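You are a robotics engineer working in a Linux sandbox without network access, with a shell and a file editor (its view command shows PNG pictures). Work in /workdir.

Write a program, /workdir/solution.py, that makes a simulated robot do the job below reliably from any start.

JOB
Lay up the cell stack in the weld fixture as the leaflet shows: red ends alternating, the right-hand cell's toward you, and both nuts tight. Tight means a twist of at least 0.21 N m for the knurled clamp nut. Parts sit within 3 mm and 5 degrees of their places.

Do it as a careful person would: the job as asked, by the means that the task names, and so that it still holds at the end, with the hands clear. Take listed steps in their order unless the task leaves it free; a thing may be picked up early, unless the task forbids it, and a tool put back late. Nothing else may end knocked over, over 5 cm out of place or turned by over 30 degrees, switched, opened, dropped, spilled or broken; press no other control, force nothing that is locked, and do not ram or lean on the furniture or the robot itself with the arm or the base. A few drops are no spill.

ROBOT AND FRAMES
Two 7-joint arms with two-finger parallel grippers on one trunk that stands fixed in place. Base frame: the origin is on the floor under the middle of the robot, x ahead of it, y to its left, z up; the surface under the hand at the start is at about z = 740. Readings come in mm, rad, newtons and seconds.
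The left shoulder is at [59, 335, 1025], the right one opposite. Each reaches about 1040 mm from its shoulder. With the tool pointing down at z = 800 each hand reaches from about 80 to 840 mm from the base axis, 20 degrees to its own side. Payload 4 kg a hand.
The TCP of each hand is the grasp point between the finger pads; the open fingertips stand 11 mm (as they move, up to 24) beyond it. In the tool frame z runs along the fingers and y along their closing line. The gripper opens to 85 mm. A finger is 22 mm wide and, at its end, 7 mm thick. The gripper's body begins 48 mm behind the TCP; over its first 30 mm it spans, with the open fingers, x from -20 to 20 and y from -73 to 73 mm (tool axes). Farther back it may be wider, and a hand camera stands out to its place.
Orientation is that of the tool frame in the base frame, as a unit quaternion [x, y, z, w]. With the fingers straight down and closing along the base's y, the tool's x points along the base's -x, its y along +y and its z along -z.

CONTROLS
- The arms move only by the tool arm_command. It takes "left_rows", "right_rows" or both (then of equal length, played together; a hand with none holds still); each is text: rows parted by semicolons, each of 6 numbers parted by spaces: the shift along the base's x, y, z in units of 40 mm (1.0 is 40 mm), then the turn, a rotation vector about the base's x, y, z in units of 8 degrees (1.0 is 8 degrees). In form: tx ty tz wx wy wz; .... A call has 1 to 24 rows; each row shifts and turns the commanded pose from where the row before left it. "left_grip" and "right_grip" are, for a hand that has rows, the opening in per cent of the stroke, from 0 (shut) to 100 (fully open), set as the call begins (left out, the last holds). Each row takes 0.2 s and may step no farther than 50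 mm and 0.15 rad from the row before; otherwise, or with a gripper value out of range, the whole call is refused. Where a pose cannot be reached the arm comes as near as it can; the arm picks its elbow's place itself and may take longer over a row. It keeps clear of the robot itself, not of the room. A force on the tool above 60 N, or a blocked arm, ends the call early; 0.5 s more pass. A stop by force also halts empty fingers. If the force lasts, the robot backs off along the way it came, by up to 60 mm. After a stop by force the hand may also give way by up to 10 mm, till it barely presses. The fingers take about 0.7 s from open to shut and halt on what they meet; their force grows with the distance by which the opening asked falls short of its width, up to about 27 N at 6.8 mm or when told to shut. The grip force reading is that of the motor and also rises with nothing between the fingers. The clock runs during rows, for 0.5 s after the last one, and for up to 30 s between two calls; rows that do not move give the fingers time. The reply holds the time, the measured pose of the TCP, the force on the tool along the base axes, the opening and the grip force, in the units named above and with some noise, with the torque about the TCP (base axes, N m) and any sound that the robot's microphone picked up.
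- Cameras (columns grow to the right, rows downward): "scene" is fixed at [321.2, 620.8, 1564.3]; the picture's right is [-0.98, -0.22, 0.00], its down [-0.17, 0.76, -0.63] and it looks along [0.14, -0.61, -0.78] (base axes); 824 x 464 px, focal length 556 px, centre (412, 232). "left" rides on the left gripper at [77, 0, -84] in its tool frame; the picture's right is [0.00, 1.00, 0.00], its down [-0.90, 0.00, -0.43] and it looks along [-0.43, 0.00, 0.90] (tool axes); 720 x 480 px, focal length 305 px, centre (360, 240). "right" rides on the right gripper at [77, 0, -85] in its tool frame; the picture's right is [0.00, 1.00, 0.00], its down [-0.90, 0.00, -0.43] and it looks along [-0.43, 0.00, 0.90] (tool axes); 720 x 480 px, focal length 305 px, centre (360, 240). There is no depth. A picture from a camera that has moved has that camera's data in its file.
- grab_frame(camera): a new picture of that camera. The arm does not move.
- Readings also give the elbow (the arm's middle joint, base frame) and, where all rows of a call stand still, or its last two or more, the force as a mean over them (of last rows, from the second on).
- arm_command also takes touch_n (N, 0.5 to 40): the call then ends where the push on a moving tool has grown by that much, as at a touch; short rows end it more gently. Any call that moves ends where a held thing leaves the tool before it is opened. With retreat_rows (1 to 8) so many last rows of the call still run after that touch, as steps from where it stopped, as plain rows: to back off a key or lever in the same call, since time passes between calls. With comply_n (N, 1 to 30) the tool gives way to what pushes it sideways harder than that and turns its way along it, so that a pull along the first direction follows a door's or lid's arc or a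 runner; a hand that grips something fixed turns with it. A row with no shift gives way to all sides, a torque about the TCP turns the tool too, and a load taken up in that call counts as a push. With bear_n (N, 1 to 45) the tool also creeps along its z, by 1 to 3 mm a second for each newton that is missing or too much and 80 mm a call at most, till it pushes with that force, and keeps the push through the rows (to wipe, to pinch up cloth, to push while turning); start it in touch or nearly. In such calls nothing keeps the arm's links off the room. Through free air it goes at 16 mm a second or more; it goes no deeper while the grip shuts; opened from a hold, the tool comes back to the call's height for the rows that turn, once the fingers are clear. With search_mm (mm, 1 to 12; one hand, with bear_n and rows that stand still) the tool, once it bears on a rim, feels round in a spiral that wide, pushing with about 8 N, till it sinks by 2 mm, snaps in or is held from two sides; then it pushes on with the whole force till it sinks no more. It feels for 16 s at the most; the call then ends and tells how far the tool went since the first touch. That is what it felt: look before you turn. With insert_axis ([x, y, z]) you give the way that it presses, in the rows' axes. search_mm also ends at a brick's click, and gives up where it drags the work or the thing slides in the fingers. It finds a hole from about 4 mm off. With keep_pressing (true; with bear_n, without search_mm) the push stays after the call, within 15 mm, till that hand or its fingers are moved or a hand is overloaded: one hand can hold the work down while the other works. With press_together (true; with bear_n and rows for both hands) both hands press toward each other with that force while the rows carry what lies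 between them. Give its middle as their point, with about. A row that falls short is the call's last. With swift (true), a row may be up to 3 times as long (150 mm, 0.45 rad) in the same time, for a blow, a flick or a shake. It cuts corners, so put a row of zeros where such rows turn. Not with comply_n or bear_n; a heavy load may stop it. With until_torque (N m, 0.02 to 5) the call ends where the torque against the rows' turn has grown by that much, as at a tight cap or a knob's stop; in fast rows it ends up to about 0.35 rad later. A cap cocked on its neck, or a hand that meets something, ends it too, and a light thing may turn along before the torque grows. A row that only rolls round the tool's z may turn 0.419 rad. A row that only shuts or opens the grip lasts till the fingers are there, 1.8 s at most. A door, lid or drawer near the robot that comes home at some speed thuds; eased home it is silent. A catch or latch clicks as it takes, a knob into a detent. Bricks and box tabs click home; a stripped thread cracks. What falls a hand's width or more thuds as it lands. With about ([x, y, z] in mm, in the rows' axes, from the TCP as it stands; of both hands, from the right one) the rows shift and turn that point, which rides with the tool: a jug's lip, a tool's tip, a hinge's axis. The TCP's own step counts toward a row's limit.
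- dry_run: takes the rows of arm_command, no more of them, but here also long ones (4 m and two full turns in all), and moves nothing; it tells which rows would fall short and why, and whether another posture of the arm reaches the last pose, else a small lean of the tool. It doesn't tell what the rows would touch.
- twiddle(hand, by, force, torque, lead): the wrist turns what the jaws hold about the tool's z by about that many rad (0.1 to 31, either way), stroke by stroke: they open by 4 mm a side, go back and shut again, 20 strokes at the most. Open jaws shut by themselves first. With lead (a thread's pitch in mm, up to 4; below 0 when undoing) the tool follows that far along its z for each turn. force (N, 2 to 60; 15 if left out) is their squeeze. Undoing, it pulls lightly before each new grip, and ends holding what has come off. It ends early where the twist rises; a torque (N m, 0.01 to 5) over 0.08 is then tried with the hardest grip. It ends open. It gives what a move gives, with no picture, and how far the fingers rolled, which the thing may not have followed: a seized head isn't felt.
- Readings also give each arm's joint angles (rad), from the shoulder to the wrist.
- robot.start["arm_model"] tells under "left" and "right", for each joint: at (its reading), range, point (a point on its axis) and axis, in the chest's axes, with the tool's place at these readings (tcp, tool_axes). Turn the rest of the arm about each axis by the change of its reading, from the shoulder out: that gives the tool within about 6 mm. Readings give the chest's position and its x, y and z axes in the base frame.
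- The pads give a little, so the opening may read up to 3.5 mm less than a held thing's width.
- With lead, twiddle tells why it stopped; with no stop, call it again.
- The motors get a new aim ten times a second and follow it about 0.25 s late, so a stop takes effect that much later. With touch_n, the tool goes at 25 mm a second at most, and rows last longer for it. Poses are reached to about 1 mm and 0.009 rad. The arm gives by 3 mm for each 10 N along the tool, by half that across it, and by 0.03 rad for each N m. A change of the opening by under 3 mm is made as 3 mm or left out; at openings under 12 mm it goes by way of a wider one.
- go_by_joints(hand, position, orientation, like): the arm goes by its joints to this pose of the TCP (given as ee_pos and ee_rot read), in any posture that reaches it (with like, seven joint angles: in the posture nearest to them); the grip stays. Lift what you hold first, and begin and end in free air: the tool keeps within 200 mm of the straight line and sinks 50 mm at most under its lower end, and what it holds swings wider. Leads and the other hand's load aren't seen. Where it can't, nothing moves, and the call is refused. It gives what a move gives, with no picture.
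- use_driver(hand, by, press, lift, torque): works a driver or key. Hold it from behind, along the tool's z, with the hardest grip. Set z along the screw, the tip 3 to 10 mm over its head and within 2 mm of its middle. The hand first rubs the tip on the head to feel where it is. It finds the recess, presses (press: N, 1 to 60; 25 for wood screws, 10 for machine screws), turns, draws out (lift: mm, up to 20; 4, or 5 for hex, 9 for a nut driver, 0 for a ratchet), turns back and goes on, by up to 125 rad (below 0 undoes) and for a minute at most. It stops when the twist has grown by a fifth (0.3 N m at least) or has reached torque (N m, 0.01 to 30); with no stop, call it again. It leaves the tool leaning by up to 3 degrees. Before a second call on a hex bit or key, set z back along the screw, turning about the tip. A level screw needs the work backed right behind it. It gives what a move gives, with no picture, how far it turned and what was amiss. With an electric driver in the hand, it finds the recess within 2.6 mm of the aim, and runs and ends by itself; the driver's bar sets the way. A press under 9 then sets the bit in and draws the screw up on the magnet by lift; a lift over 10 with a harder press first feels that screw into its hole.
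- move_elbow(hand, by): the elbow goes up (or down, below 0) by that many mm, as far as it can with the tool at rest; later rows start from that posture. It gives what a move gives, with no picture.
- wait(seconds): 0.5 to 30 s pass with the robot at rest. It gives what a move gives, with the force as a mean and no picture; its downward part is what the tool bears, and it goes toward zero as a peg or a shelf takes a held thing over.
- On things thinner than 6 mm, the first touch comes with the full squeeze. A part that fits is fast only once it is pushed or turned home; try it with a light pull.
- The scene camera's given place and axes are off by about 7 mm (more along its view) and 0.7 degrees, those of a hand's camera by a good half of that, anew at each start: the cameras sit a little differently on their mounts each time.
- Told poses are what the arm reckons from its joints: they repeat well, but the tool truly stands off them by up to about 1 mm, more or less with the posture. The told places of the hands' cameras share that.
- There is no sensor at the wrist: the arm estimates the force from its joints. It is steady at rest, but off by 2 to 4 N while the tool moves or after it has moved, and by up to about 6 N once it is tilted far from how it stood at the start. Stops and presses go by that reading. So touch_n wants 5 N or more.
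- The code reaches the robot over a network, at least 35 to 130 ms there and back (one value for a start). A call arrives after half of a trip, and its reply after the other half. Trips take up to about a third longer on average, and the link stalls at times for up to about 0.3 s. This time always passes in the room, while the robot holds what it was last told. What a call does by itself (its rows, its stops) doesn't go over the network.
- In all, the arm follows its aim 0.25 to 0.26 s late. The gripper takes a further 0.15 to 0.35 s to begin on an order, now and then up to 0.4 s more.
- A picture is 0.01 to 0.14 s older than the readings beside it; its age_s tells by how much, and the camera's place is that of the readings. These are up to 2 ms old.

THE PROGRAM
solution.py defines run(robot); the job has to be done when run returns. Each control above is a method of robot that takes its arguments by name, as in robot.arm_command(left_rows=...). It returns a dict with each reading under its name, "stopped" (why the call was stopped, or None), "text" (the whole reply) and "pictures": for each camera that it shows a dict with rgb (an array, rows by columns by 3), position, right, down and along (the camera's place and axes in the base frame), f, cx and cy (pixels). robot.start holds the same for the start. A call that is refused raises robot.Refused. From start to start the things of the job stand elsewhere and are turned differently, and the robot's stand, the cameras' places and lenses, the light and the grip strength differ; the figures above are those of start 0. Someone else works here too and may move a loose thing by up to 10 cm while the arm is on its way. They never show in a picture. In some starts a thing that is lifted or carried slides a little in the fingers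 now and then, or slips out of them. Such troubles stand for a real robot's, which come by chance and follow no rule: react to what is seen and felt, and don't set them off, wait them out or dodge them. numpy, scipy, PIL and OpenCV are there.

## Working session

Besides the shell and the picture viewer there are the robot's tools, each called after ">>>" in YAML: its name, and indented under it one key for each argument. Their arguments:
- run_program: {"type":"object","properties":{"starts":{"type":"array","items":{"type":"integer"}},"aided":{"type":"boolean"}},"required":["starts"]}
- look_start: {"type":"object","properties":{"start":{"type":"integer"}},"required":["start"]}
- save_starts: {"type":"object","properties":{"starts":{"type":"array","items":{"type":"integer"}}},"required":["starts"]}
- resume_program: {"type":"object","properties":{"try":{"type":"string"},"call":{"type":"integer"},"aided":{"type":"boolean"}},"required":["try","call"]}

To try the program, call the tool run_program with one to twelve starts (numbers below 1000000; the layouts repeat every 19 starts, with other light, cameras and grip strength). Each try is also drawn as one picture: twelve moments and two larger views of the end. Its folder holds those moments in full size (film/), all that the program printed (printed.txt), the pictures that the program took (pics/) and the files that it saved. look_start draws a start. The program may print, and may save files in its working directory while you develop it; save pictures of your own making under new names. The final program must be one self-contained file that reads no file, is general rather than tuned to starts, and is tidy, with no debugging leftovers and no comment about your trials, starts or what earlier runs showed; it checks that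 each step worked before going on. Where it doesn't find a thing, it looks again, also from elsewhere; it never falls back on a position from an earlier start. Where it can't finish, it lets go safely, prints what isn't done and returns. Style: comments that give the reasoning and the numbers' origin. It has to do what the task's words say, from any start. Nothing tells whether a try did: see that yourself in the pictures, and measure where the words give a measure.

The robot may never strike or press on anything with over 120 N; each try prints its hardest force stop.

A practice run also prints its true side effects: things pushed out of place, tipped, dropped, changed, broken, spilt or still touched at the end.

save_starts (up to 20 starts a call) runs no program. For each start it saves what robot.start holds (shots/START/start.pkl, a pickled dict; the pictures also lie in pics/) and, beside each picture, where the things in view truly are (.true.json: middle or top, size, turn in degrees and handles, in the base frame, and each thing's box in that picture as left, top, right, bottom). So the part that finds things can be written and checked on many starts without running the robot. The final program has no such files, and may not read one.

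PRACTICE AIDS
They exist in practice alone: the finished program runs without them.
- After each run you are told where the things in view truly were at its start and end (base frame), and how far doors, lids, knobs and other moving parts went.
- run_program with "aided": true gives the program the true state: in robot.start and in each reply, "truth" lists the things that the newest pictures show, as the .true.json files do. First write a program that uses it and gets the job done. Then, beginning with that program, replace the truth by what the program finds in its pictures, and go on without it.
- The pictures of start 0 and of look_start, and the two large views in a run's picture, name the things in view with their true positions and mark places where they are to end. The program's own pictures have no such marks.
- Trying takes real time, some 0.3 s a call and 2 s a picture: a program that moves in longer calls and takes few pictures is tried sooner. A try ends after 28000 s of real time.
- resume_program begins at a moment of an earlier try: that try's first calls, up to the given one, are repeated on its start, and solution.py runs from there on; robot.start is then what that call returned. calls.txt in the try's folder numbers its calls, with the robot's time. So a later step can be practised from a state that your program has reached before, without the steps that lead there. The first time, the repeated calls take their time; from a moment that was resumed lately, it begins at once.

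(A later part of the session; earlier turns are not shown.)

```bash
cd /workdir/dev; cat p60*.py; cat p65*.py
```

```text
# ---------------------------------------------------------------- what is where

def settle(views, kind, T, spread, reach, others=(), about=None):
    """Fits a thing's pose to the edges that lie within so many mm of it in some pictures. spread
    tells how far it may shift and turn in the frame `about` (its top, unless given). Gives the
    pose and, for each picture, the share of its visible edges that are met."""
    about = T @ pose((0, 0, kind.height)) if about is None else about
    rest = inv(about) @ T
    pixels = max(3.0, reach * views[-1].f / norm(about[:3, 3] - views[-1].camera[:3, 3]))
    reaches = np.geomspace(pixels, 2, 2 + int(math.log2(pixels / 1.5)))
    x, met = fit(lambda x: [(view, kind, about @ nudge(x) @ rest, others) for view in views], spread, reaches)
    return about @ nudge(x) @ rest, np.array([m.sum() / (len(m) + 5) for m in met])


def calibrate(views, T):
    """From pictures of the fixture at about T, taken from three sides with the fingers open:
    the errors of camera and fingers, the fixture's pose, and how well the edges are met."""
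    pads, unmasked = make_open_pads(), copy.copy(views[0])
    unmasked.open = np.ones_like(unmasked.open)

    def scene(x, with_pads):
        for view in (*views, unmasked):
            view.correct(np.r_[x[:9], 0, 0, 0])
        return ([(view, FIXTURE, T @ nudge(x[9:]), ()) for view in views]
                + [(unmasked, pads, unmasked.tool, ())] * with_pads)

    # The fingers are so near that they only come within reach of the fit in its second part.
    spread = (4, 4, 6, 0.5, 0.5, 0.5, 0.7, 0.7, 0.7, 6, 6, 1, 0.1, 0.1, 3)
    x, _ = fit(lambda x: scene(x, False), spread, (14, 8, 4))
    x, met = fit(lambda x: scene(x, True), spread, (6, 3, 2), x)
    return x[:9], T @ nudge(x[9:]), min(m.sum() / (len(m) + 5) for m in met)


def loose_spread(kind):
    """Tall things may lean in or on a rack; low ones lie flat."""
    if kind.height > 50:
        return 5, 5, 4, 2.5, 1.5, 5
    return 4, 4, 1.5, 0.3, 0.3, 15 if kind.period else 1e-3


def known_spread(kind):
    """Once a thing has been measured from several sides, a single picture may move it along the
    bench but hardly up, nor pitch it."""
    return np.array(loose_spread(kind)) * (1, 1, 0.12, 1, 0.2, 1)


def best_fit(views, kind, starts, others, spread=loose_spread):
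    """The best of the fits of a loose thing from some starting poses, and its score."""
    fits = [settle(views, kind, T, spread(kind), 6, others) for T in starts]
    return max(((T, met.mean()) for T, met in fits), key=lambda one: one[1])


def edge_match(view, kind, T, others=()):
    """The share of a thing's edges that are met, with a short edge counting like a long one."""
    edges = Edges(view, kind, T, 2, others)
    return edges.met(view, T) @ edges.weights / (edges.weights.sum() + 1)


def edges_met(views, kind, T, others):
    """The share of a thing's edge points that are met, over several pictures."""
    met = np.concatenate([Edges(view, kind, T, 2, others).met(view, T) for view in views])
    return met.sum() / (len(met) + 10)


def held_pose(view, kind, T, frame):
    """The pose of a thing between the fingers, which was at T unless it has slid. The pads leave
    it free to shift and to pitch in the x-z plane of `frame`, and a round thing to turn."""
    turn = 3 if kind in LUGS else 0.3
    about = T @ frame
    kept = settle([view], kind, T, (0.7, 0.3, 0.7, 0.2, 0.4, turn), 1.2, (), about)[0]
    fits = [(edge_match(view, kind, kept) + 0.08, kept)]

    def slide(z, pitch, spread, reach, per_mm):
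        start = about @ pose((0, 0, z), pitch=pitch)
        slid = settle([view], kind, start @ inv(frame), spread, reach, (), start)[0]
        change = inv(about) @ slid @ frame
        cost = per_mm * (norm(change[:3, 3]) + 2 * norm(turn_of(change)))
        fits.append((edge_match(view, kind, slid) - cost - (change[2, 3] > 0.5), slid))

    for z in (-2, -5, -8):
        slide(z, 0, (0.7, 0.3, 3, 0.2, 1, turn), 3, 0.005)
    # A right fit meets half of the edges or more. If none does, the thing has swung far.
    if max(score for score, _ in fits) < 0.35:
        for z, pitch in itertools.product((-2, -9, -16), range(-28, 29, 7)):
            slide(z, pitch, (3, 0.3, 4, 0.2, 4, turn), 5, 0.002)
    log('  held', ['%.2f' % s for s, _ in fits], show(inv(about) @ max(fits[1:], key=lambda one: one[0])[1] @ frame))  # dbg
    return max(fits, key=lambda one: one[0])[1]


def side_pose(view, kind, T, frame, fingers):
    """The same from a picture of the thing's side, in which it is found however far it has slid."""
    fits = []
    for x, z, pitch in sorted(itertools.product((0, -12, 12), (0, -10, 10), range(-30, 31, 10)), key=norm):
        start = T @ frame @ pose((x, 0, z), pitch=pitch)
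        slid, (edges,) = settle([view], kind, start @ inv(frame), (6, 1, 6, 0.3, 6, 0.3), 8, fingers, start)
        fits.append((edges, slid))
        if edges > 0.5:
            break
    log('  side', ' '.join('%.2f' % s for s, _ in fits))  # dbg
    edges, slid = max(fits, key=lambda one: one[0])
    return slid if edges > 0.3 else T


def sightings(view, kind, others):
    """Things of a kind in one picture, as (score, pose). True ones score 0.55 to 0.8 where they
    are seen well, look-alikes up to 0.4."""
    # Between two turns that are tried, the farthest patch moves by about 6 mm.
    radius = max(np.abs(points[:, :2]).max() for _, points in kind.patches)
    yaws = np.linspace(0, kind.period, max(1, math.ceil(kind.period * radius / 340)), endpoint=False)
    foot = BENCH_Z + RACK_FLOOR * {SEPARATOR: 1, PLATE: 1, CELL: 0.6}.get(kind, 0)      # a cell may be out of its rack
    found = []
    for _, T in guesses(view, kind, foot, yaws, kind.count + 2):
        # A lug's foot is nearly square, so colours can't tell its turn.
        turns = (0, 45, 90, 135) if kind in (RED_LUG, BLACK_LUG) else (0,)
        T, edges = best_fit([view], kind, [T @ pose(yaw=turn) for turn in turns], others)
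        found.append((edges * colour_at(view, kind, T), T))
    return found


class Thing:
    def __init__(self, kind, T, loose=True):
        self.kind, self.pose, self.loose = kind, T, loose
        self.views = []         # the pictures in which it was last measured closely

    @property
    def fallen(self):
        """Whether it is loose, and neither stands on the mat nor in or on the edge of a rack."""
        return self.loose and bool(tilt_of(self.pose) > 8 or self.pose[2, 3] > BENCH_Z + RACK_FLOOR + 5)

    @property
    def middle(self):
        return carry(self.pose, (0, 0, self.kind.height / 2))

    @property
    def top(self):
        return carry(self.pose, (0, 0, self.kind.height))

    @property
    def marks(self):
        """The points at which its colours are judged."""
        return carry(self.pose, np.concatenate([points for _, points in self.kind.patches]))


class Bench:
    """All that is known to stand on the bench, and where its mat has been seen bare."""

    GRID = np.stack(np.meshgrid(np.arange(150, 1050, 4.0), np.arange(-700, 700, 4.0), [BENCH_Z], indexing='ij'), -1)

    def __init__(self):
        self.things = []
        self.lost = collections.defaultdict(list)       # for each kind, where some were missed
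        self.snags = []         # tool poses at which moves began that failed
        self.bare = np.zeros(self.GRID.shape[:2], bool)

    def of(self, kind):
        return [thing for thing in self.things if thing.kind is kind]

    def loose(self, kind):
        return [thing for thing in self.of(kind) if thing.loose]

    def forget(self, thing):
        self.things.remove(thing)
        self.lost[thing.kind].append(np.r_[thing.middle[:2], BENCH_Z])

    def stir(self, thing):
        """When a thing is moved, the pictures of it and of what has fallen against it are out of date."""
        for other in self.things:
            if other is thing or other.fallen and gap(solids([(thing.kind, thing.pose)]), solids([(other.kind, other.pose)])) < 4:
                other.views = []

    def others(self, but=None):
        return [(thing.kind, thing.pose) for thing in self.things if thing is not but]

    def snags_at(self, tool):
        """How often the fingers failed there along the same line; with the same turn and lean it counts double."""
        return sum(1 + (norm(turn_of(inv(snag) @ tool)) < 15) for snag in self.snags
                   if norm(snag[:3, 3] - tool[:3, 3]) < 15 and abs(snag[:3, 1] @ tool[:3, 1]) > 0.8)

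    def is_bare(self, points):
        """Which of these points lie over mat that has been seen."""
        index = np.round((points[..., :2] - self.GRID[0, 0, 0, :2]) / 4).astype(int)
        index = np.clip(index, 0, np.array(self.bare.shape) - 1)
        return self.bare[index[..., 0], index[..., 1]]

    def add_rack(self, rack, views):
        """Tries a rack wherever two or more things would stand in its slots."""
        starts = [pose((*thing.pose[:2, 3], BENCH_Z), yaw_of(thing.pose)) @ pose((0, -y, 0))
                  for y, _, kind in rack.slots for thing in self.of(kind)]
        fits = []
        for n, T in enumerate(starts):
            if sum(norm(other[:3, 3] - T[:3, 3]) < 8 for other in starts[n:]) == 2:
                fits.append(settle(views, rack, T, (3, 2, 1e-3, 1e-3, 1e-3, 1), 4, self.others()))
        log('  rack', [(round(e.sum(), 1), show(inv(self.things[0].pose) @ T)) for T, e in fits])  # dbg
        if fits:
            self.things.append(Thing(rack, max(fits, key=lambda one: one[1].sum())[0], loose=False))

    def add_leaflet(self, fixture):
        """The leaflet stands where its foot best fills the gap in the mat behind the fixture."""
        def points(xs, ys):
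            return np.array(list(itertools.product(xs, ys, [0])), float)

        places = carry(fixture, points(range(120, 340, 4), range(-150, 150, 8)))
        inside = points((6, 40), range(-205, 206, 10))
        outside = np.r_[points([-4], range(-205, 206, 10)), points(range(5, 60, 5), (-222, 222))]
        fits = []
        for yaw in np.arange(-20, 20.1, 1.5):
            shares = [self.is_bare(places[:, None] + carry(pose(yaw=yaw), some)).mean(1) for some in (outside, inside)]
            score = shares[0] - shares[1]
            fits.append((score.max(), yaw, score.argmax()))
        _, yaw, best = max(fits)
        self.things.append(Thing(LEAFLET, pose(places[best], yaw), loose=False))

    def uncovered(self, view, thing):
        """Which of a thing's marks are not behind other things."""
        return ~np.any([shape.hides(carry(inv(T), view.camera[:3, 3]), carry(inv(T), thing.marks), 1.0)
                        for shape, T in self.others(thing)], 0)

    def judges(self, view, thing):
        """Whether a picture would have to show a thing well, if it is still there."""
        return view.looks_down_on(thing.top, 40) and (view.shows(thing.marks, 5) & self.uncovered(view, thing)).mean() > 0.9

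    def refit(self, views, thing, spread=loose_spread):
        """A tall thing's foot is easily taken for an edge of its rack, so upright is tried too."""
        upright = pose(thing.top - thing.kind.height * Z, yaw_of(thing.pose))
        starts = [thing.pose, upright] if tilt_of(thing.pose) > 1 else [thing.pose]
        return best_fit(views, thing.kind, starts, self.others(thing), spread)

    def check(self, views, thing, close=False):
        """Measures a thing that is within a few mm of where it was, or else forgets it. Unless the
        look is a close one, it has to be plainly gone for that, as a fallen thing may half hide it."""
        scores = []
        for view in views:
            T, edges = self.refit([view], thing, known_spread)
            scores.append(edges * colour_at(view, thing.kind, T, alone=True))
            if scores[-1] > 0.3:
                if close or norm(thing.top - carry(T, (0, 0, thing.kind.height))) > 3:
                    thing.pose = T
                return
        if close or max(scores, default=1) < 0.12:
            log('  FORGET', thing.kind.name, show(thing.pose), np.array(scores), close)  # dbg
            self.forget(thing)

    def seated(self, thing, seat, proud):
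        """Measures a thing that should be at its seat, but may stand up to so many mm proud of it.
        The job allows 3 mm and 5 degrees; a nut has to be down to within its last turn."""
        kind, views = thing.kind, thing.views
        spread = (2, 1.5, 3, 1, 1.5, 3 if kind.period else 1e-3) if kind is not NUT else (0.5, 0.5, 3, 0.3, 0.3, 1e-3)
        fits = [settle(views, kind, shifted(seat, z * Z), spread, 3, self.others(thing))
                for z in np.arange(0, min(proud, 30) + 1, 4)]
        T, edges = max(fits, key=lambda one: one[1].mean())
        miss = inv(seat) @ T
        score = edges.mean() * max(colour_at(view, kind, T, alone=True) for view in views)
        log('  seated', edges, round(score, 2), show(miss), np.array([f[1].mean() for f in fits]))  # dbg
        thing.pose = T
        if score < 0.25:
            self.forget(thing)
            return False
        return norm(miss[:2, 3]) < 2.5 and norm(turn_of(miss)) < 4.5 and miss[2, 3] < (1.2 if kind is NUT else 2.5)

    def missing(self):
        return [kind for kind in PARTS if len(self.of(kind)) < kind.count]

    def take_in(self, views):
        """Brings the record of the standing things up to date from new pictures."""
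        for view in views:
            points = self.GRID[:, :, 0]
            self.bare |= ((view.read(view.colour('bench'), view.project(points)) > 127)
                          & view.looks_down_on(points, 55))
        for thing in [thing for thing in self.things if thing.loose and not thing.fallen]:
            self.check([view for view in views if self.judges(view, thing)], thing)
        known = len(self.things)
        for kind in self.missing():
            found = [one for view in views for one in sightings(view, kind, self.others())]
            for score, T in sorted(found, key=lambda one: -one[0]):
                if score > 0.48 and len(self.of(kind)) < kind.count and self.has_room(kind, T):
                    self.things.append(Thing(kind, T))
        # One picture leaves depth and lean rather open; several from different sides don't.
        for thing in self.things[known:]:
            some = [view for view in views if view.shows(thing.top) and view.looks_down_on(thing.top, 55)]
            thing.pose = self.refit(some or views, thing)[0]
            edges = edges_met(some or views, thing.kind, thing.pose, self.others(thing))
            log('  new', thing.kind.name, show(thing.pose), round(edges, 2))  # dbg
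            if edges < 0.35 or thing.fallen:
                self.forget(thing)

    def has_room(self, kind, T):
        """A new thing can't be inside a known one, nor be a second sighting of it. The leaflet
        may have given way."""
        top = carry(T, (0, 0, kind.height))
        return (all(norm(thing.top - top) > 20 for thing in self.of(kind))
                and gap(solids([(kind, T)]), solids([one for one in self.others() if one[0] is not LEAFLET])) > -5)


# ---------------------------------------------------------------- finding a thing that has fallen

MAT = Shape()
MAT.solid((-2000, -2000, 0), (2000, 2000, BENCH_Z))


class Clues:
    """What one picture says about a missing thing. A pixel of one of its colours counts 1 for
    it, but only 0.2 if what is known to be there has that colour too. Any other counts -1, save
    those of another missing thing. A steel plate also mirrors the fixture's floor and the
    separators. The leaflet shows all the parts, so it counts for none."""

    def __init__(self, view, kind, bench):
        grid = np.stack(np.meshgrid(*[np.arange(1, n, 3) for n in view.size]), -1)
        eye, rays = view.camera[:3, 3], view.rays(grid.reshape(-1, 2))
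        bare = bench.is_bare(view.on_plane(grid.reshape(-1, 2), BENCH_Z))
        depths = [np.where(bare, 1e4, 2e4), np.where(bare, 2e4, 1e4)]
        depths += [other.meets(carry(inv(T), eye), rays @ T[:3, :3], 1.5) for other, T in bench.others()]
        floor = depths[2] * rays[:, 2] < BENCH_Z + FLOOR + 1 - eye[2]       # the fixture is the first thing
        depths.insert(2, np.where(floor, depths[2], np.inf))
        owner, self.depth = (np.float32(one).reshape(grid.shape[:2]).repeat(3, 0).repeat(3, 1)[:view.size[1], :view.size[0]]
                             for one in (np.argmin(depths, 0), np.min(depths, 0)))
        known = np.zeros_like(view.open)
        # Where the mat has not been seen, there may be any dull thing.
        for n, names in enumerate([('bench',), ('grey', 'dark'), ('slate',)] + [
                other.colours + ('yellow',) * (other is PLATE) for other, _ in bench.others()]):
            known = np.where(owner == n, np.max([view.colour(name) for name in names], 0), known)
        printed = np.isin(owner, [n for n, thing in enumerate(bench.things, 3) if thing.kind is LEAFLET])
        value = np.where(printed, 1, 2 - 0.8 * known / 255)
        excused = [other.colours[0] for other in bench.missing() if other is not kind] + ['slate'] * (kind is PLATE)
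        least = np.max([0 * view.open] + [view.colour(name) for name in excused], 0)
        mirrored = view.colour('yellow') * (kind is PLATE and SEPARATOR not in bench.missing())
        self.worth = np.float32([(np.maximum(cv2.add(view.colour(name), mirrored) * value, least) / 255 - 1) * view.open
                                 for name in kind.colours])
        self.obstacles = solids([(MAT, np.eye(4))] + [one for one in bench.others() if one[0] is not LEAFLET])
        # As a picture, the clues show the thing's outline and little else.
        self.view = copy.copy(view)
        self.view.image = cv2.GaussianBlur(np.maximum(self.worth.max(0), 0.2) * 100, (0, 0), 1)[..., None].repeat(3, 2)

    def at(self, points, colours):
        """The worth of points that have the colours of these numbers; 0 where they are hidden."""
        view = self.view
        seen = points @ np.float32(view.back[:3, :3].T) + np.float32(view.back[:3, 3])
        column, row = ((seen[..., i] / np.maximum(seen[..., 2], 1) * view.f + view.centre[i] + 0.5).astype(np.int32) for i in (0, 1))
        shown = (column > 0) & (column < view.size[0]) & (row > 0) & (row < view.size[1])
        column, row = column * shown, row * shown
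        return self.worth[colours, row, column] * (shown & (seen[..., 2] < self.depth[row, column] + 4))


def cover(clues, kind, places, turns, strict):
    """For each pose (of the thing's middle), the worth of the picture area that its skin covers.
    What speaks against it, and how deep it is in the bench or in other things, counts so many times."""
    colours, points, normals = (np.array(part) for part in zip(*kind.skin))
    colours = np.array([kind.colours.index(name) for name in colours])
    skin = np.float32(points - kind.height / 2 * Z) @ np.float32(turns.inv().as_matrix()) + np.float32(places[:, None])
    middle, _, half = (part[0] for part in solids([(kind, pose(-kind.height / 2 * Z))]))
    bulk = places + turns.apply(middle), turns.inv().as_matrix(), np.tile(half, (len(places), 1))
    total = strict * np.minimum(gaps(bulk, clues[0].obstacles, -2) + 2, 0) / 400
    for one in clues:
        sight, worth = one.view.camera[:3, 3] - places, one.at(skin, colours)
        area = np.maximum(turns.inv().apply(sight) @ normals.T, 0) / np.linalg.norm(sight, axis=1, keepdims=True)
        total = total + (np.where(worth < 0, strict * worth, worth) * area).mean(1) / len(clues)
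    return total


def leaders(places, scores, count):
    """The numbers of the best few, of which no more than about a third are from one spot."""
    order = np.argsort(-scores)[:6 * count]
    near = np.linalg.norm(places[order, None] - places[order], axis=2) < 40
    return order[np.argsort(np.tril(near, -1).sum(1) > count / 3, kind='stable')[:count]]


def fallen_guesses(clues, kind, near, radius):
    """Poses of any tilt at which a thing covers the most clues, best first. They are climbed
    toward from many random ones, set where the pictures agree on one of its colours."""
    chance = np.random.default_rng(0)
    places = near + chance.uniform((-radius, -radius, 2), (radius, radius, 130), (int(4 * radius ** 2), 3))
    votes = np.max([sum(one.at(np.float32(places), n) for one in clues) for n in range(len(kind.colours))], 0)
    places = np.tile(places[np.argsort(-votes)[:300]], (20, 1))
    turns = Rotation.random(len(places), chance)
    scores, size = cover(clues, kind, places, turns, 0.5), max(np.abs(point).max() for _, point, _ in kind.skin)
    for count, strict in zip(np.geomspace(400, 20, 30).astype(int), np.geomspace(0.5, 3, 30)):
        # Each pose is replaced by the best of a family of its own, which lie at all sorts of distances.
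        family = leaders(places, scores, count)[:, None].repeat(2400 // count, 1)
        steps = np.geomspace(0.25, 0.005, family.size)[chance.permutation(family.size), None]
        steps[::family.shape[1]] = 0
        places = places[family.ravel()] + chance.normal(0, 0.7 * size, (family.size, 3)) * steps
        turns = Rotation.from_rotvec(chance.normal(0, 1, (family.size, 3)) * steps) * turns[family.ravel()]
        scores = cover(clues, kind, places, turns, strict)
        best = scores.reshape(family.shape).argmax(1) + np.arange(count) * family.shape[1]
        places, turns, scores = places[best], turns[best], scores[best]
    return [nudge([*places[n], *turns[n].as_rotvec(degrees=True)]) @ pose(-kind.height / 2 * Z) for n in leaders(places, scores, 10)]


def tumbled_fit(views, kind, T, reach, others):
    """Fits a thing that may lie any way. Gives its pose and the share of its edges that are met."""
    middle = T @ pose((0, 0, kind.height / 2))
    turn = reach * (1 if kind.height > 24 else 4)
    T, _ = settle(views, kind, T, (reach, reach, reach, turn, turn, turn if kind.period else 1e-3), reach, others, middle)
    return T, edges_met(views, kind, T, others)


def fallen_sighting(views, kind, bench, near, radius):
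    """The likeliest sighting of a missing thing that may lie any way: its score, and the thing."""
    clues, fits = [Clues(view, kind, bench) for view in views], []
    middle, chance = pose(kind.height / 2 * Z), np.random.default_rng(0)

    def rate(start, reach):
        T, edges = tumbled_fit(views, kind, start, reach, bench.others())
        worth = cover(clues, kind, (T @ middle)[None, :3, 3], Rotation.from_matrix(T[None, :3, :3]), 1)[0]
        log('    ', round(edges, 2), round(worth, 2), bench.has_room(kind, T), show(T @ middle)) if VERBOSE else 0  # dbg
        fits.append((edges * max(worth, 0) ** 0.25 * (1 if bench.has_room(kind, T) else 0.4), T))
        fits.sort(key=lambda one: -one[0])

    for start in fallen_guesses(clues, kind, near, radius):
        rate(start, 3)
        rate(tumbled_fit([one.view for one in clues], kind, start, kind.height / 7, bench.others())[0], 3)
    # Colours leave the pose rather open where they are those of the background, so edges have to tell.
    for n in range(60):
        if not 0.05 < fits[0][0] < 0.45:
            break
        step = chance.normal(0, (*kind.height / np.array([5, 16, 12]), 8, 3, 3))
        rate(fits[n % 4][1] @ middle @ nudge(step) @ inv(middle), 3 + kind.height / 20)
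    score, T = fits[0]
    # Sheets and nuts are the same either way up.
    thing = Thing(kind, T @ pose((0, 0, kind.height), roll=180) if kind in (*SHEETS, NUT) and T[2, 2] < 0 else T)
    thing.views = views
    return score, thing


def hunches(views, kind, bench):
    """The three spots on the bench over which the pictures agree best on a missing thing's colour."""
    votes = np.zeros((3, *bench.bare.shape), np.float32)
    for view in views:
        clues = Clues(view, kind, bench)
        votes += [clues.at(np.float32(bench.GRID[:, :, 0] + z * Z), 0) for z in (10, 30, 60)]
    votes = cv2.GaussianBlur(np.maximum(votes.max(0), 0), (0, 0), kind.height / 25)
    for _ in range(3):
        spot = bench.GRID[np.unravel_index(votes.argmax(), votes.shape)][0]
        votes[np.linalg.norm(bench.GRID[:, :, 0] - spot, axis=2) < 120] = 0
        yield spot
```

```bash
cd /workdir/dev; cat p70*.py
```

```text
# ---------------------------------------------------------------- the leaflet's steps

class Place:
    """Where a thing belongs. entry: how far it slides down its guides; thread: how far it is
    screwed down after that."""

    def __init__(self, name, kind, at, entry, yaw=0, thread=0.0):
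        self.name, self.kind, self.pose, self.entry, self.thread = name, kind, pose(at, yaw), entry, thread
        self.move = None        # the move that has filled it

    def seats(self, T):
        """All the poses in which the thing sits right, with the fixture at T."""
        return [T @ self.pose @ pose(yaw=turn) for turn in range(0, 360, self.kind.period or 90)]


CARRIER_Z, TERMINAL_Z, NUT_Z = FLOOR + 91, FLOOR + 94.8, FLOOR + 99.5


def make_steps():
    """The leaflet's steps 2 to 6. The robot stands on the fixture's -x side, so the right-hand
    cell is the one at -y, and its red end is toward the robot at a turn of 180 degrees."""
    sides = (('left', 1), ('right', -1))
    sheets = [Place('middle separator', SEPARATOR, (0, 0, FLOOR), COMB_TOP - FLOOR)]
    sheets += [Place(side + ' separator', SEPARATOR, (0, a * PITCH, FLOOR), COMB_TOP - FLOOR) for side, a in sides]
    sheets += [Place(side + ' plate', PLATE, (0, a * PLATE_Y, FLOOR), COMB_TOP - FLOOR) for side, a in sides]
    # The cells that have to be turned round go first, while the separators can still give way.
    cells = [Place('cell %d from the right' % (n + 1), CELL, (0, (n - 1.5) * PITCH, FLOOR), PLATE.height, 180 * (1 - n % 2))
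             for n in (2, 0, 1, 3)]
    carrier = [Place('carrier', CARRIER, (0, 0, CARRIER_Z), STUD_TOP - CARRIER_Z)]
    nuts = [Place(side + ' nut', NUT, (0, a * STUD_Y, NUT_Z), 3, thread=STUD_TOP - 3 - NUT_Z) for side, a in sides]
    bars = [Place('far %s bridge' % side, BRIDGE, (TERMINAL_X, a * PITCH, TERMINAL_Z), 5) for side, a in sides]
    bars += [Place('near bridge', BRIDGE, (-TERMINAL_X, 0, TERMINAL_Z), 5),
             Place('black lug', BLACK_LUG, (-TERMINAL_X, 1.5 * PITCH, TERMINAL_Z), 5),
             Place('red lug', RED_LUG, (-TERMINAL_X, -1.5 * PITCH, TERMINAL_Z), 5)]
    return sheets, cells, carrier, nuts, bars


# ---------------------------------------------------------------- ways to hold a thing

PICK_PLAY, PUT_PLAY = 14.0, 8.0


def opening(width, play):
    """Openings under 12 mm are reached by way of a wider one, so none is used."""
    return min(max(14.0, width + play), OPEN)


class Grasp:
    """A way to hold a thing. side is a pose on its surface, with z pointing out of it: the fingers
    close along its y and reach `depth` mm past it. lean tips the wrist toward the camera's side.
    use: 'place' if the thing can go into its place so, 'lift' if it can only be taken elsewhere
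    or handed over, 'raise' if it can only be tipped upright."""

    def __init__(self, kind, side, width, depth, lean, cost, use, sink=0.0):
        self.kind, self.side, self.width, self.depth, self.lean = kind, side, width, depth, lean
        self.cost, self.use = cost, use
        self.sink = sink            # how much deeper the fingers feel for what is behind a thin edge
        self.frame = side @ pose((0, 0, -depth / 2))
        # The fingers are 22 mm wide, so with a lean it is their corner that reaches the depth.
        sine, cosine = abs(math.sin(math.radians(lean))), math.cos(math.radians(lean))
        beyond = max(0, depth / 2 - 11 * sine) / max(cosine, 1e-6)
        aside = math.copysign(max(0, 11 - depth / max(2 * sine, 1e-6)), lean)
        self.pose = self.frame @ pose(pitch=-lean) @ DOWN @ pose((-aside, 0, beyond - fingertip(width)))
        self.out = self.pose[:3, :3].T @ side[:3, 2]        # away from the thing, in the tool frame
        self.way = [pose(self.out * (depth + 8)), np.eye(4)]
        self.pick, self.span = self.pose, width             # the same while the thing still lies

    def squared(self, hold):
        """The pads square a thing up, so of the tool's pose on it only the place and the pitch
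        in their plane are left open."""
        T = inv(self.frame) @ hold
        return self.frame @ pose((T[0, 3], 0, T[2, 3]), pitch=math.degrees(math.atan2(-T[0, 2], -T[2, 2]))) @ DOWN

    def slanted(self, roll):
        """The same for a sheet that leans too far for the fingers to get in line with it. They
        straddle its rim at an angle, and it swings into line between them as it is lifted."""
        cosine, across = math.cos(math.radians(roll)), self.depth * math.tan(math.radians(roll))
        grasp = copy.copy(self)
        grasp.pick = self.side @ pose(roll=roll) @ pose(-across / 2 * Y) @ inv(self.side) @ self.pose
        grasp.span, grasp.cost = abs(across) + self.width / cosine, self.cost + 1 + (roll / 30) ** 2
        return grasp

    def hooked(self, sign):
        """The same for a thing that only just fits between the fingers: tilted by 10 degrees, one
        finger comes down beside it and pushes it along, while the other is lowered behind it."""
        tip = np.array([0, sign * OPEN / 2, fingertip(OPEN)])
        tilted = pose(tip, roll=10 * sign) @ pose(-tip)
        grasp = copy.copy(self)
        grasp.way = [shifted(tilted, self.out * (self.depth + 8) + 4 * sign * Y), shifted(tilted, 4 * sign * Y),
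                     shifted(tilted, -sign * Y), pose(-4 * sign * Y)]
        return grasp


def top_grasps(kind, sides, depths, best_lean, x=0.0, leans=range(-48, 49, 6)):
    """From above. sides: the turn of the fingers, and the thing's width there. A bridge's block
    is held well enough across its corners to be taken out of a tight spot, and so is a cell near one end."""
    return [Grasp(kind, pose((x, 0, kind.height), yaw), width, depth, lean,
                  abs(lean - best_lean) / 12 + (lean / 25) ** 4 + depths.index(depth) + abs(x) / 20 + 3 * askew,
                  'lift' if askew or abs(x) * kind.mass > 25 else 'place')
            for yaw, width in sides for askew in [kind is BRIDGE and yaw % 90 > 0] for depth in depths for lean in leans]


def rim_grasps(kind, width, depth, leans=range(-45, 46, 15)):
    """By its faces, anywhere round the rim of a sheet or a cell."""
    half = kind.boxes[0][1][0]
    grasps = [grasp for x in (-60, -32, 32, 60) for grasp in top_grasps(kind, ((0, width), (180, width)), (depth,), 0, x, leans)]
    sides = [(pose((x, 0, 0), roll=180), x) for x in (-60, -32, 0, 32, 60)]
    sides += [(pose((a * half, 0, kind.height / 2 + z), pitch=90 * a), half) for a in (-1, 1) for z in (-24, 0, 24)]
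    return grasps + [Grasp(kind, side @ pose(yaw=yaw), width, depth, lean, abs(x) / 20 + (lean / 40) ** 2, 'lift')
                     for side, x in sides for yaw in (0, 180) for lean in leans]


def slanted_grasps(kind, width):
    return [grasp.slanted(a * roll) for grasp in rim_grasps(kind, width, 14, (-15, 0, 15)) for a in (-1, 1) for roll in (20, 35, 50)]


def edge_grasps(kind, width, thickness):
    """Across a sheet that lies on its face, with the fingertips 1.5 mm short of what it lies on,
    or, where it lies hollow, past it."""
    grasps = []
    for a, x, yaw, lean in itertools.product((-1, 1), range(-48, 49, 16), (0, 180), range(-30, 31, 10)):
        side = pose((x, a * thickness / 2, kind.height / 2), roll=-90 * a) @ pose(yaw=yaw)
        cost = 2 + abs(x) / 25
        grasps.append(Grasp(kind, side, width, thickness - 1.5, lean, cost + abs(lean) / 4, 'lift', 6 * (thickness < 5)))
        grasps += [Grasp(kind, side, width, thickness + abs(lean) / 3, lean, cost + abs(lean) / 20, 'lift')] * (lean != 0)
        # Where one edge is propped up, the tool stays more upright, so as not to dig in at the other.
        for roll in (-24, -14, 14, 24) * (abs(lean) < 25):
            sine, cosine = math.sin(math.radians(abs(roll))), math.cos(math.radians(roll))
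            high = width * sine + thickness * cosine
            grasps.append(Grasp(kind, side @ pose(-thickness / 2 * Z, roll=roll) @ pose(high / 2 * Z),
                                width * cosine + thickness * sine, high - 1.5, lean, cost + 2 + abs(lean) / 10, 'lift', 3))
    return [one for grasp in grasps for one in ([grasp] if grasp.width < OPEN - 4 else map(grasp.hooked, (-1, 1)))]


def terminal_grasps():
    """A lying cell is too wide for the hand, but a terminal stands out by 3 mm, which is enough to
    raise it by. The fingers' corners come to its middle, where it can swing between them."""
    return [Grasp(CELL, pose((a * TERMINAL_X, 0, 94.2), yaw), 20, 2.2, lean, (90 - abs(lean)) / 15, 'raise', 2.5)
            for a in (-1, 1) for yaw in (90, 270) for lean in (-88, -75, -60, -45, 45, 60, 75, 88)]


ROUND = range(0, 360, 30)
GRASPS = {SEPARATOR: top_grasps(SEPARATOR, ((0, 3), (180, 3)), (22,), 18),
          PLATE: top_grasps(PLATE, ((0, 8), (180, 8)), (19.5, 11.5), 18),
          CELL: top_grasps(CELL, ((0, 26), (180, 26)), (14,), 12),
          CARRIER: top_grasps(CARRIER, ((90, 22), (270, 22)), (14,), 0),
          NUT: top_grasps(NUT, [(yaw, 30) for yaw in ROUND], (11.5,), 0),
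          BRIDGE: top_grasps(BRIDGE, [(yaw, norm(np.abs(pose(yaw=yaw)[:2, 1]) @ (24, 16))) for yaw in ROUND], (12.5,), 0),
          RED_LUG: top_grasps(RED_LUG, [(yaw, 15.5) for yaw in ROUND], (14.7,), 0),
          BLACK_LUG: top_grasps(BLACK_LUG, [(yaw, 15.5) for yaw in ROUND], (14.7,), 0)}
# Further ones for things that have fallen.
RESCUES = {SEPARATOR: rim_grasps(SEPARATOR, 3, 18) + slanted_grasps(SEPARATOR, 3) + edge_grasps(SEPARATOR, 80, 3),
           PLATE: rim_grasps(PLATE, 8, 18) + slanted_grasps(PLATE, 8) + edge_grasps(PLATE, 84, 8),
           CELL: rim_grasps(CELL, 26, 26) + terminal_grasps(),
           BRIDGE: [Grasp(BRIDGE, pose(yaw=yaw, roll=180), 52, 12, lean, 0, 'lift') for yaw in (0, 180) for lean in range(-48, 49, 12)]}


def strain(hand, T, kind):
    """A cost for coming near the end of the arm's reach or of its last joint's range."""
    slack = hand.slack(T, kind.mass)
    left = hand.turn_left(T) if slack >= 0 else -90
    if left < -10:
        return math.inf
    return max(0, 2 - slack / 20) + max(0, 2 - left / 8) + hand.turn(T) / 600


def clearance(poses, widths, obstacles):
    """The least room that the gripper has at these poses and openings; none if it is in the bench."""
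    boxes = solids([(make_gripper(width), T) for T in poses for width in widths])
    return gap(boxes, obstacles, 10.0) if bounds(boxes)[0][:, 2].min() > BENCH_Z - 1 else 0


def crowding(room):
    return math.inf if room < 1.0 else max(0, 8 - room) / 3


def pick_pose(hand, grasp, T):
    """A far thing may be taken a little askew; the fingers square it up as they shut."""
    return hand.in_reach(T @ grasp.pick, carry(T, grasp.frame[:3, 3]), grasp.kind.mass, 8)


def pick_costs(hands, bench, thing, obstacles):
    """What it costs to take up a thing, for each hand and grasp that can."""
    kind, T, costs = thing.kind, thing.pose, {}
    for hand, grasp in itertools.product(hands, GRASPS[kind] + RESCUES.get(kind, []) * thing.fallen):
        tool = T @ grasp.pick
        if tool[2, 2] > (0.1 if grasp.pick is grasp.pose else -0.7) or hand.slack(tool, kind.mass) < -45:
            continue
        tool = pick_pose(hand, grasp, T)
        cost = grasp.cost + strain(hand, tool, kind) + norm(turn_of(inv(tool) @ T @ grasp.pick))
        cost += 3 * bench.snags_at(tool)
        widths = grasp.width, opening(grasp.span, PICK_PLAY)
        room = clearance([tool], widths, obstacles) if cost < math.inf else 0
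        if thing.fallen and room >= 1:
            way = [tool @ step for step in grasp.way]
            above = [shifted(way[0], z * Z) for z in range(0, 140, 20)]
            room = min(room, clearance(way + above, widths[1:], obstacles), 4 * clearance(above, widths[1:], solids([(kind, T)])))
            cost += 4 * (1 + tool[2, 2]) ** 2
        if room >= 1:
            costs[hand, grasp] = cost + crowding(room)
    return costs


def put_costs(holds, T, entry, obstacles, short=0.0):
    """The same for setting a thing down at T, or letting it go so many mm short of that."""
    costs = {}
    for hand, grasp in holds:
        tool = T @ grasp.pose
        cost = strain(hand, shifted(tool, (entry + 15) * Z), grasp.kind) if tool[2, 2] < -0.4 else math.inf
        if cost < math.inf:
            cost += crowding(clearance([shifted(tool, short * Z)], (grasp.width, opening(grasp.width, PUT_PLAY)), obstacles))
        if cost < math.inf:
            costs[hand, grasp] = cost
    return costs


def place_costs(holds, place, fixture, obstacles):
    """For each hand and grasp: (the cost of filling a place, the thing's pose there)."""
    # A nut is spun down about the tool's axis, and the wrist needs room to turn.
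    holds = [(hand, grasp) for hand, grasp in holds if grasp.use == 'place' and not (place.kind is NUT and grasp.lean)]
    ways = {}
    for T in place.seats(shifted(fixture, place.thread * Z)):
        for (hand, grasp), cost in put_costs(holds, T, place.entry, obstacles, 20 * (place.kind is CELL)).items():
            if place.kind is NUT:
                cost += (170 - hand.turn_left(T @ grasp.pose)) / 40
            ways.setdefault((hand, grasp), []).append((cost, T))
    return ways


# ---------------------------------------------------------------- ways to move a thing

class Move:
    """A hand takes a thing from its origin to a goal: its place, a free spot, or, with relay,
    the other hand, which then takes it to its place."""

    def __init__(self, cost, hand, grasp, thing, goal, place=None, relay=False, swing=0.0):
        self.cost, self.hand, self.grasp, self.thing, self.swing = cost, hand, grasp, thing, swing
        self.goal, self.place, self.relay, self.rescue = goal, place, relay, thing.fallen
        self.origin = thing.pose        # where it is put down if the move can't be finished


AWKWARD = 7.0       # an easy move costs 0 to 3


class Planner:
    """The moves that there are for one thing, as the bench stands."""

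    def __init__(self, hands, bench, thing):
        self.hands, self.bench, self.thing, self.kind = hands, bench, thing, thing.kind
        self.fixture = bench.of(FIXTURE)[0].pose
        self.obstacles = solids(bench.others(thing))
        self.picks = pick_costs(hands, bench, thing, self.obstacles) if thing.loose else {}
        self.lifts = {hold: cost for hold, cost in self.picks.items() if hold[1].use != 'raise'}

    def is_free(self, place):
        """Whether no other thing has fallen into a place or across the way to it."""
        way = solids([(self.kind, shifted(place.seats(self.fixture)[0], z * Z)) for z in (0, place.entry)])
        return all(gap(way, solids([(thing.kind, thing.pose)])) > 0
                   for thing in self.bench.things if thing.fallen and thing is not self.thing)

    def direct(self, place):
        """To its place in one go, with no more turning on the way than is needed."""
        return [Move(self.picks[hand, grasp] + cost + abs(turn) / 150, hand, grasp, self.thing, T, place)
                for (hand, grasp), ways in place_costs(self.picks, place, self.fixture, self.obstacles).items() if self.is_free(place)
                for cost, T in ways for turn in [hand.numbers(T @ grasp.pose)[5] - hand.numbers(self.thing.pose @ grasp.pick)[5]]]

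    def indirect(self, place):
        return self.staging(place) + (self.rolling() + self.raising() + self.relays(place) if self.thing.fallen else [])

    def free_spots(self, rest):
        """Poses on bare mat with room round them, those nearest to the fixture's front first."""
        low, high = bounds(solids([(self.kind, rest)]))
        low, high = low.min(0) - 12, high.max(0) + 12
        foot = np.array(list(itertools.product(np.arange(low[0], high[0] + 4, 5), np.arange(low[1], high[1] + 4, 5), [0])))
        places = carry(self.fixture, list(itertools.product(range(-300, 61, 20), range(-400, 501, 20), [0])))
        places = places[np.argsort(np.linalg.norm(places - carry(self.fixture, (-190, 0, 0)), axis=1))]
        yaws = range(0, 360 if tilt_of(self.thing.pose) > 8 else self.kind.period or 90, 90)
        bare = np.array([self.bench.is_bare(places[:, None] + carry(pose(yaw=yaw), foot)).all(1) for yaw in yaws])
        for i, j in zip(*np.nonzero(bare.T)):
            T = pose(places[i], yaws[j]) @ rest
            if gap(solids([(self.kind, T)]), self.obstacles) > 20:
                yield T

    def staging(self, place):
        """Upright onto a free spot, from which it can go to its place. Sheets don't stand by themselves."""
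        finals = place_costs(list(itertools.product(self.hands, GRASPS[self.kind])), place, self.fixture, self.obstacles)
        moves, spots = [], 0
        for T in itertools.islice(self.free_spots(np.eye(4)), 200 * bool(self.lifts and finals and self.kind not in SHEETS)):
            puts = put_costs(self.lifts, T, 0, self.obstacles)
            again = pick_costs(self.hands, self.bench, Thing(self.kind, T), self.obstacles) if puts else {}
            rest = min((again[hold] + cost for hold in again for cost, _ in finals.get(hold, ())), default=None)
            if rest is not None:
                moves += [Move(self.picks[hold] + cost + rest, *hold, self.thing, T) for hold, cost in puts.items()]
                spots += 1
                if spots == 12:
                    break
        return moves

    def rolling(self):
        """A bridge that lies on its back is first laid on its side."""
        rests = [pose((0, 0, 12), pitch=a * 90) for a in (-1, 1)] * (self.kind is BRIDGE and tilt_of(self.thing.pose) > 110)
        return [Move(self.picks[hold] + cost, *hold, self.thing, T) for rest in rests
                for T in itertools.islice(self.free_spots(rest), 12) for hold, cost in put_costs(self.lifts, T, 0, self.obstacles).items()]

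    def raising(self):
        """A lying cell is tipped up about the lower edge of its foot."""
        moves = []
        for (hand, grasp), cost in self.picks.items():
            arc = rising(self.thing.pose) if grasp.use == 'raise' else ()
            if not arc or gap(solids([(CELL, T) for T in arc[3:]]), self.obstacles) < -2:
                continue
            for swing in np.linspace(0, grasp.lean, 4):
                tools = swung(arc, grasp.pose, swing)
                tools.append(shifted(tools[-1], 30 * Z))
                more = max(strain(hand, T, CELL) for T in tools) + crowding(clearance(tools, (34,), self.obstacles))
                if more < math.inf:
                    moves.append(Move(cost + more + 3 + abs(swing) / 30, hand, grasp, self.thing, arc[-1], swing=swing))
        return moves

    def takings(self, taker, place):
        """The second halves of a hand-over, best first."""
        grasps = [grasp for grasp in GRASPS[self.kind] + RESCUES[self.kind]
                  if grasp.pick is grasp.pose and grasp.lean in (-30, -15, 0, 12, 15, 24, 30)]
        moves = [Move(cost + grasp.cost, taker, grasp, self.thing, T, place) for (_, grasp), ways
                 in place_costs([(taker, grasp) for grasp in grasps], place, self.fixture, self.obstacles).items()
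                 for cost, T in [min(ways, key=lambda way: way[0])]]
        return sorted(moves, key=lambda move: move.cost)

    def meetings(self, giver, hold, width, takings):
        """(cost, the thing's pose, taking) for handing it over above the fixture. Both tools lean
        alike, each with its wrist on its own side."""
        found, grip = [], solids([(make_gripper(w), hold @ pose((0, 0, -z))) for w, z in ((width, 0), (OPEN, 0), (OPEN, 40))])
        for taking in takings:
            grasp = taking.grasp
            room = gap(solids([(make_gripper(grasp.width + 20), grasp.pose @ pose((0, 0, -z))) for z in (0, 30)]), grip, 15)
            a, b = hold[:3, 2], grasp.pose[:3, 2]
            if room < 4 or a @ b > 0.7:
                continue
            left, up = unit(b - a) * giver.sign, -unit(a + b + 1e-3 * np.cross(a, X))
            up = unit(up - left * (up @ left))
            level = np.eye(4)
            level[:3, :3] = np.cross(left, up), left, up
            for yaw, pitch in itertools.product((0, -25, 25), (0, -20, -40)):
                T = pose((self.fixture[0, 3] - 30, 0, CLEAR_Z + 90), yaw, pitch) @ level @ pose(-self.kind.height / 2 * Z)
                cost = strain(giver, T @ hold, self.kind) + strain(taking.hand, T @ grasp.pose, self.kind)
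                if cost < math.inf:
                    found.append((cost + taking.cost + (15 - room) / 5 + (abs(yaw) + abs(pitch + 20)) / 40, T, taking))
        return sorted(found, key=lambda one: one[0])

    def relays(self, place):
        """To the other hand, which can take it as it has to be held for its place."""
        moves = []
        for giver, taker in (self.hands, self.hands[::-1]) if self.kind in (*SHEETS, CELL) and self.is_free(place) else ():
            grasps = sorted((grasp for hand, grasp in self.lifts if hand is giver), key=lambda grasp: self.picks[giver, grasp])
            takings = self.takings(taker, place) if grasps else []
            for grasp in grasps[:12]:
                moves += [Move(self.picks[giver, grasp] + cost + 2, giver, grasp, self.thing, T, place, relay=True)
                          for cost, T, _ in self.meetings(giver, grasp.pose, grasp.width, takings)[:1]]
        return moves

    def refuge(self, hand, grasp, otherwise):
        """Where it can be put down from a grasp: in a free slot of its rack, or on the mat any way up."""
        slots = [thing.pose @ pose((0, y, RACK_FLOOR), yaw) for thing in self.bench.things if thing.kind in RACKS
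                 for y, _, kind in thing.kind.slots if kind is self.kind for yaw in (0, 180)]
        rests = [pose(roll=roll) for roll in (0, 90, -90)[self.kind in SHEETS:]]
        rests = [shifted(T, -bounds(solids([(self.kind, T)]))[0][:, 2].min() * Z) for T in rests]
        for T in itertools.chain(slots, *[itertools.islice(self.free_spots(rest), 24) for rest in rests]):
            if gap(solids([(self.kind, T)]), self.obstacles) > -1 and put_costs([(hand, grasp)], T, 30, self.obstacles):
                return T
        return otherwise

    def pushers(self, frame, far):
        """(cost, hand, opening, first and last tool pose, downward force) for pushing it so far along
        a frame's x. The fingers' narrow sides push, as low as they can; for a wide thing they are apart."""
        bulk = solids([(self.kind, self.thing.pose)])
        low, high = bounds(moved(bulk, inv(frame)))
        width, behind = 45 * (high[:, 1].max() - low[:, 1].min() > 70), low[:, 0].min() - 18
        for hand, turn, lean in itertools.product(self.hands, (0, 180), (0, 20, -20)):
            for z, back in itertools.product(np.arange(max(BENCH_Z + 2 + abs(lean) / 5 - frame[2, 3], -26), 1, 6), (0, 20)):
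                tools = [frame @ pose((x, 0, z), turn, lean) @ DOWN @ pose(-fingertip(width) * Z)
                         for x in np.linspace(behind - back, behind + far + 7, 3 + far // 20)]
                above = [shifted(tools[0], up * Z) for up in range(0, 140, 20)]
                cost = abs(lean) / 20 + 3 * self.bench.snags_at(tools[0]) + max(strain(hand, tools[n], NUT) for n in (0, -1))
                if cost < math.inf and min(clearance(above, (width,), bulk), clearance(tools + above, (width,), self.obstacles)) > 2:
                    yield cost, hand, width, tools[0], tools[-1], 0
                    break

    def draggers(self, frame, far):
        """The same for sliding a thing along under the shut fingertips. It has to lie face up, and
        not slope down that way, or they would slide off. If it sinks on the way, they follow."""
        bulk, face = solids([(self.kind, self.thing.pose)]), self.thing.pose[:3, 1] * np.sign(self.thing.pose[2, 1])
        if self.kind not in (*SHEETS, CELL) or face[2] < 0.65 or face @ frame[:3, 0] > 0.15:
            return
        flat = bounds(bulk)[0][:, 2].min() + 2 * self.kind.boxes[0][1][1] + 2 - frame[2, 3]
        for hand, turn, lean in itertools.product(self.hands, range(0, 360, 90), (0, 20, -20)):
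            tools = [frame @ pose((x, 0, z), turn, lean) @ DOWN @ pose(-fingertip(0) * Z)
                     for x, z in ((0, 30), (0, 90), (0, 15), (far / 2, flat + 15), (far, flat + 4), (far, 30))]
            cost = 3 + abs(lean) / 10 + 3 * self.bench.snags_at(tools[0]) + max(strain(hand, tools[n], NUT) for n in (0, -1))
            if cost < math.inf and min(clearance(tools[:1], (0,), bulk), clearance(tools, (0,), self.obstacles)) > 2:
                yield cost, hand, 0, tools[0], tools[-1], 12 + 10 * self.kind.mass

    def pushes(self):
        """Pushes toward the open mat and to where the fingers have room, best first. What lies
        high up is pushed only till it juts out."""
        middle, bulk = self.thing.middle, solids([(self.kind, self.thing.pose)])
        foot, touch = bounds(bulk)[0][:, 2].min(), min(gap(bulk, self.obstacles), 0) - 2.5
        rest = shifted(self.thing.pose, -np.r_[middle[:2], foot])
        spots = np.array([carry(T, (0, 0, self.kind.height / 2)) for T in self.free_spots(rest)]).reshape(-1, 3)
        found = []
        for yaw in [*range(0, 360, 45), *yaw_of(self.thing.pose) + np.arange(0, 360, 90)]:
            frame, blocked = pose(middle, yaw), False
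            for far in range(40, 41 if foot > BENCH_Z + 30 else 201, 40):
                blocked = min(gap(moved(bulk, pose(frame[:3, 0] * (far - n) + 1.5 * Z)), self.obstacles) for n in (0, 25)) < touch
                if blocked and far > 40:
                    break
                left = np.linalg.norm((spots - carry(frame, (far, 0, 0)))[:, :2], axis=1).min(initial=400)
                ways, after = [*self.pushers(frame, far), *self.draggers(frame, far)], 20
                if ways and not blocked:
                    there = Thing(self.kind, shifted(self.thing.pose, frame[:3, 0] * far))
                    after = min([after, *pick_costs(self.hands, self.bench, there, self.obstacles).values()])
                found += [(cost + left / 30 + after / 3 + far * (1 + 3 * max(frame[0, 0], 0)) / 200 + 3 * blocked, *push)
                          for cost, *push in ways]
                if blocked:
                    break
        return sorted(found, key=lambda one: one[0])

    def way_out(self, grasp):
        """A first step, straight up or toward the hand, after which the thing can rise freely."""
        T = self.thing.pose
        steps = [50 * unit(Z + share * (T @ grasp.side)[:3, 2]) for share in (0, 0.5, 2)]
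        return max(steps, key=lambda step: min(-1, gap(solids([(self.kind, shifted(T, by)) for by in (
            step / 4, step / 2, step, step + 30 * Z, step + 60 * Z)]), self.obstacles)))


def rising(T):
    """The poses of a lying cell as it is tipped upright, or none if its foot's edge isn't level."""
    edge = min(carry(T, [(0, y, 0) for y in (-13, 13)]), key=lambda point: point[2])
    if abs(T[2, 0]) > 0.1 or not 30 < tilt_of(T) < 100:
        return []
    turn = unit(np.cross(T[:3, 2], Z)) * tilt_of(T)
    return [nudge([*edge, *turn * share]) @ shifted(T, -edge) for share in np.linspace(0, 1, 16)]


def swung(arc, hold, swing):
    """The tool's poses along an arc, on which its lean is lessened by so many degrees about the
    fingers' corners. It bears down a little, so that the cell's foot stays on the mat."""
    corner = np.array([math.copysign(11, swing), 0, fingertip(20)])
    return [shifted(T @ hold @ pose(corner, pitch=swing * n / (len(arc) - 1)) @ pose(-corner), -min(n / 2, 1.5) * Z)
            for n, T in enumerate(arc)]


def hemmed_in(hands, bench, fixture, places):
    """The low things that will be much harder to get at once the stack stands beside them."""
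    stack = [(place.kind, place.seats(fixture)[0]) for place in places if place.kind in (PLATE, CELL, CARRIER)]
    for thing in [thing for kind in (NUT, *BUSBARS) for thing in bench.loose(kind)]:
        now = bench.others(thing)
        later = stack + [(kind, T) for kind, T in now if kind not in (*SHEETS, CELL, CARRIER)]
        costs = [min(pick_costs(hands, bench, thing, solids(some)).values(), default=99) for some in (now, later)]
        log("  hemmed?", thing.kind.name, costs) if costs[1] > 4 else 0  # dbg
        if costs[1] > costs[0] + 2.5:
            yield thing
```

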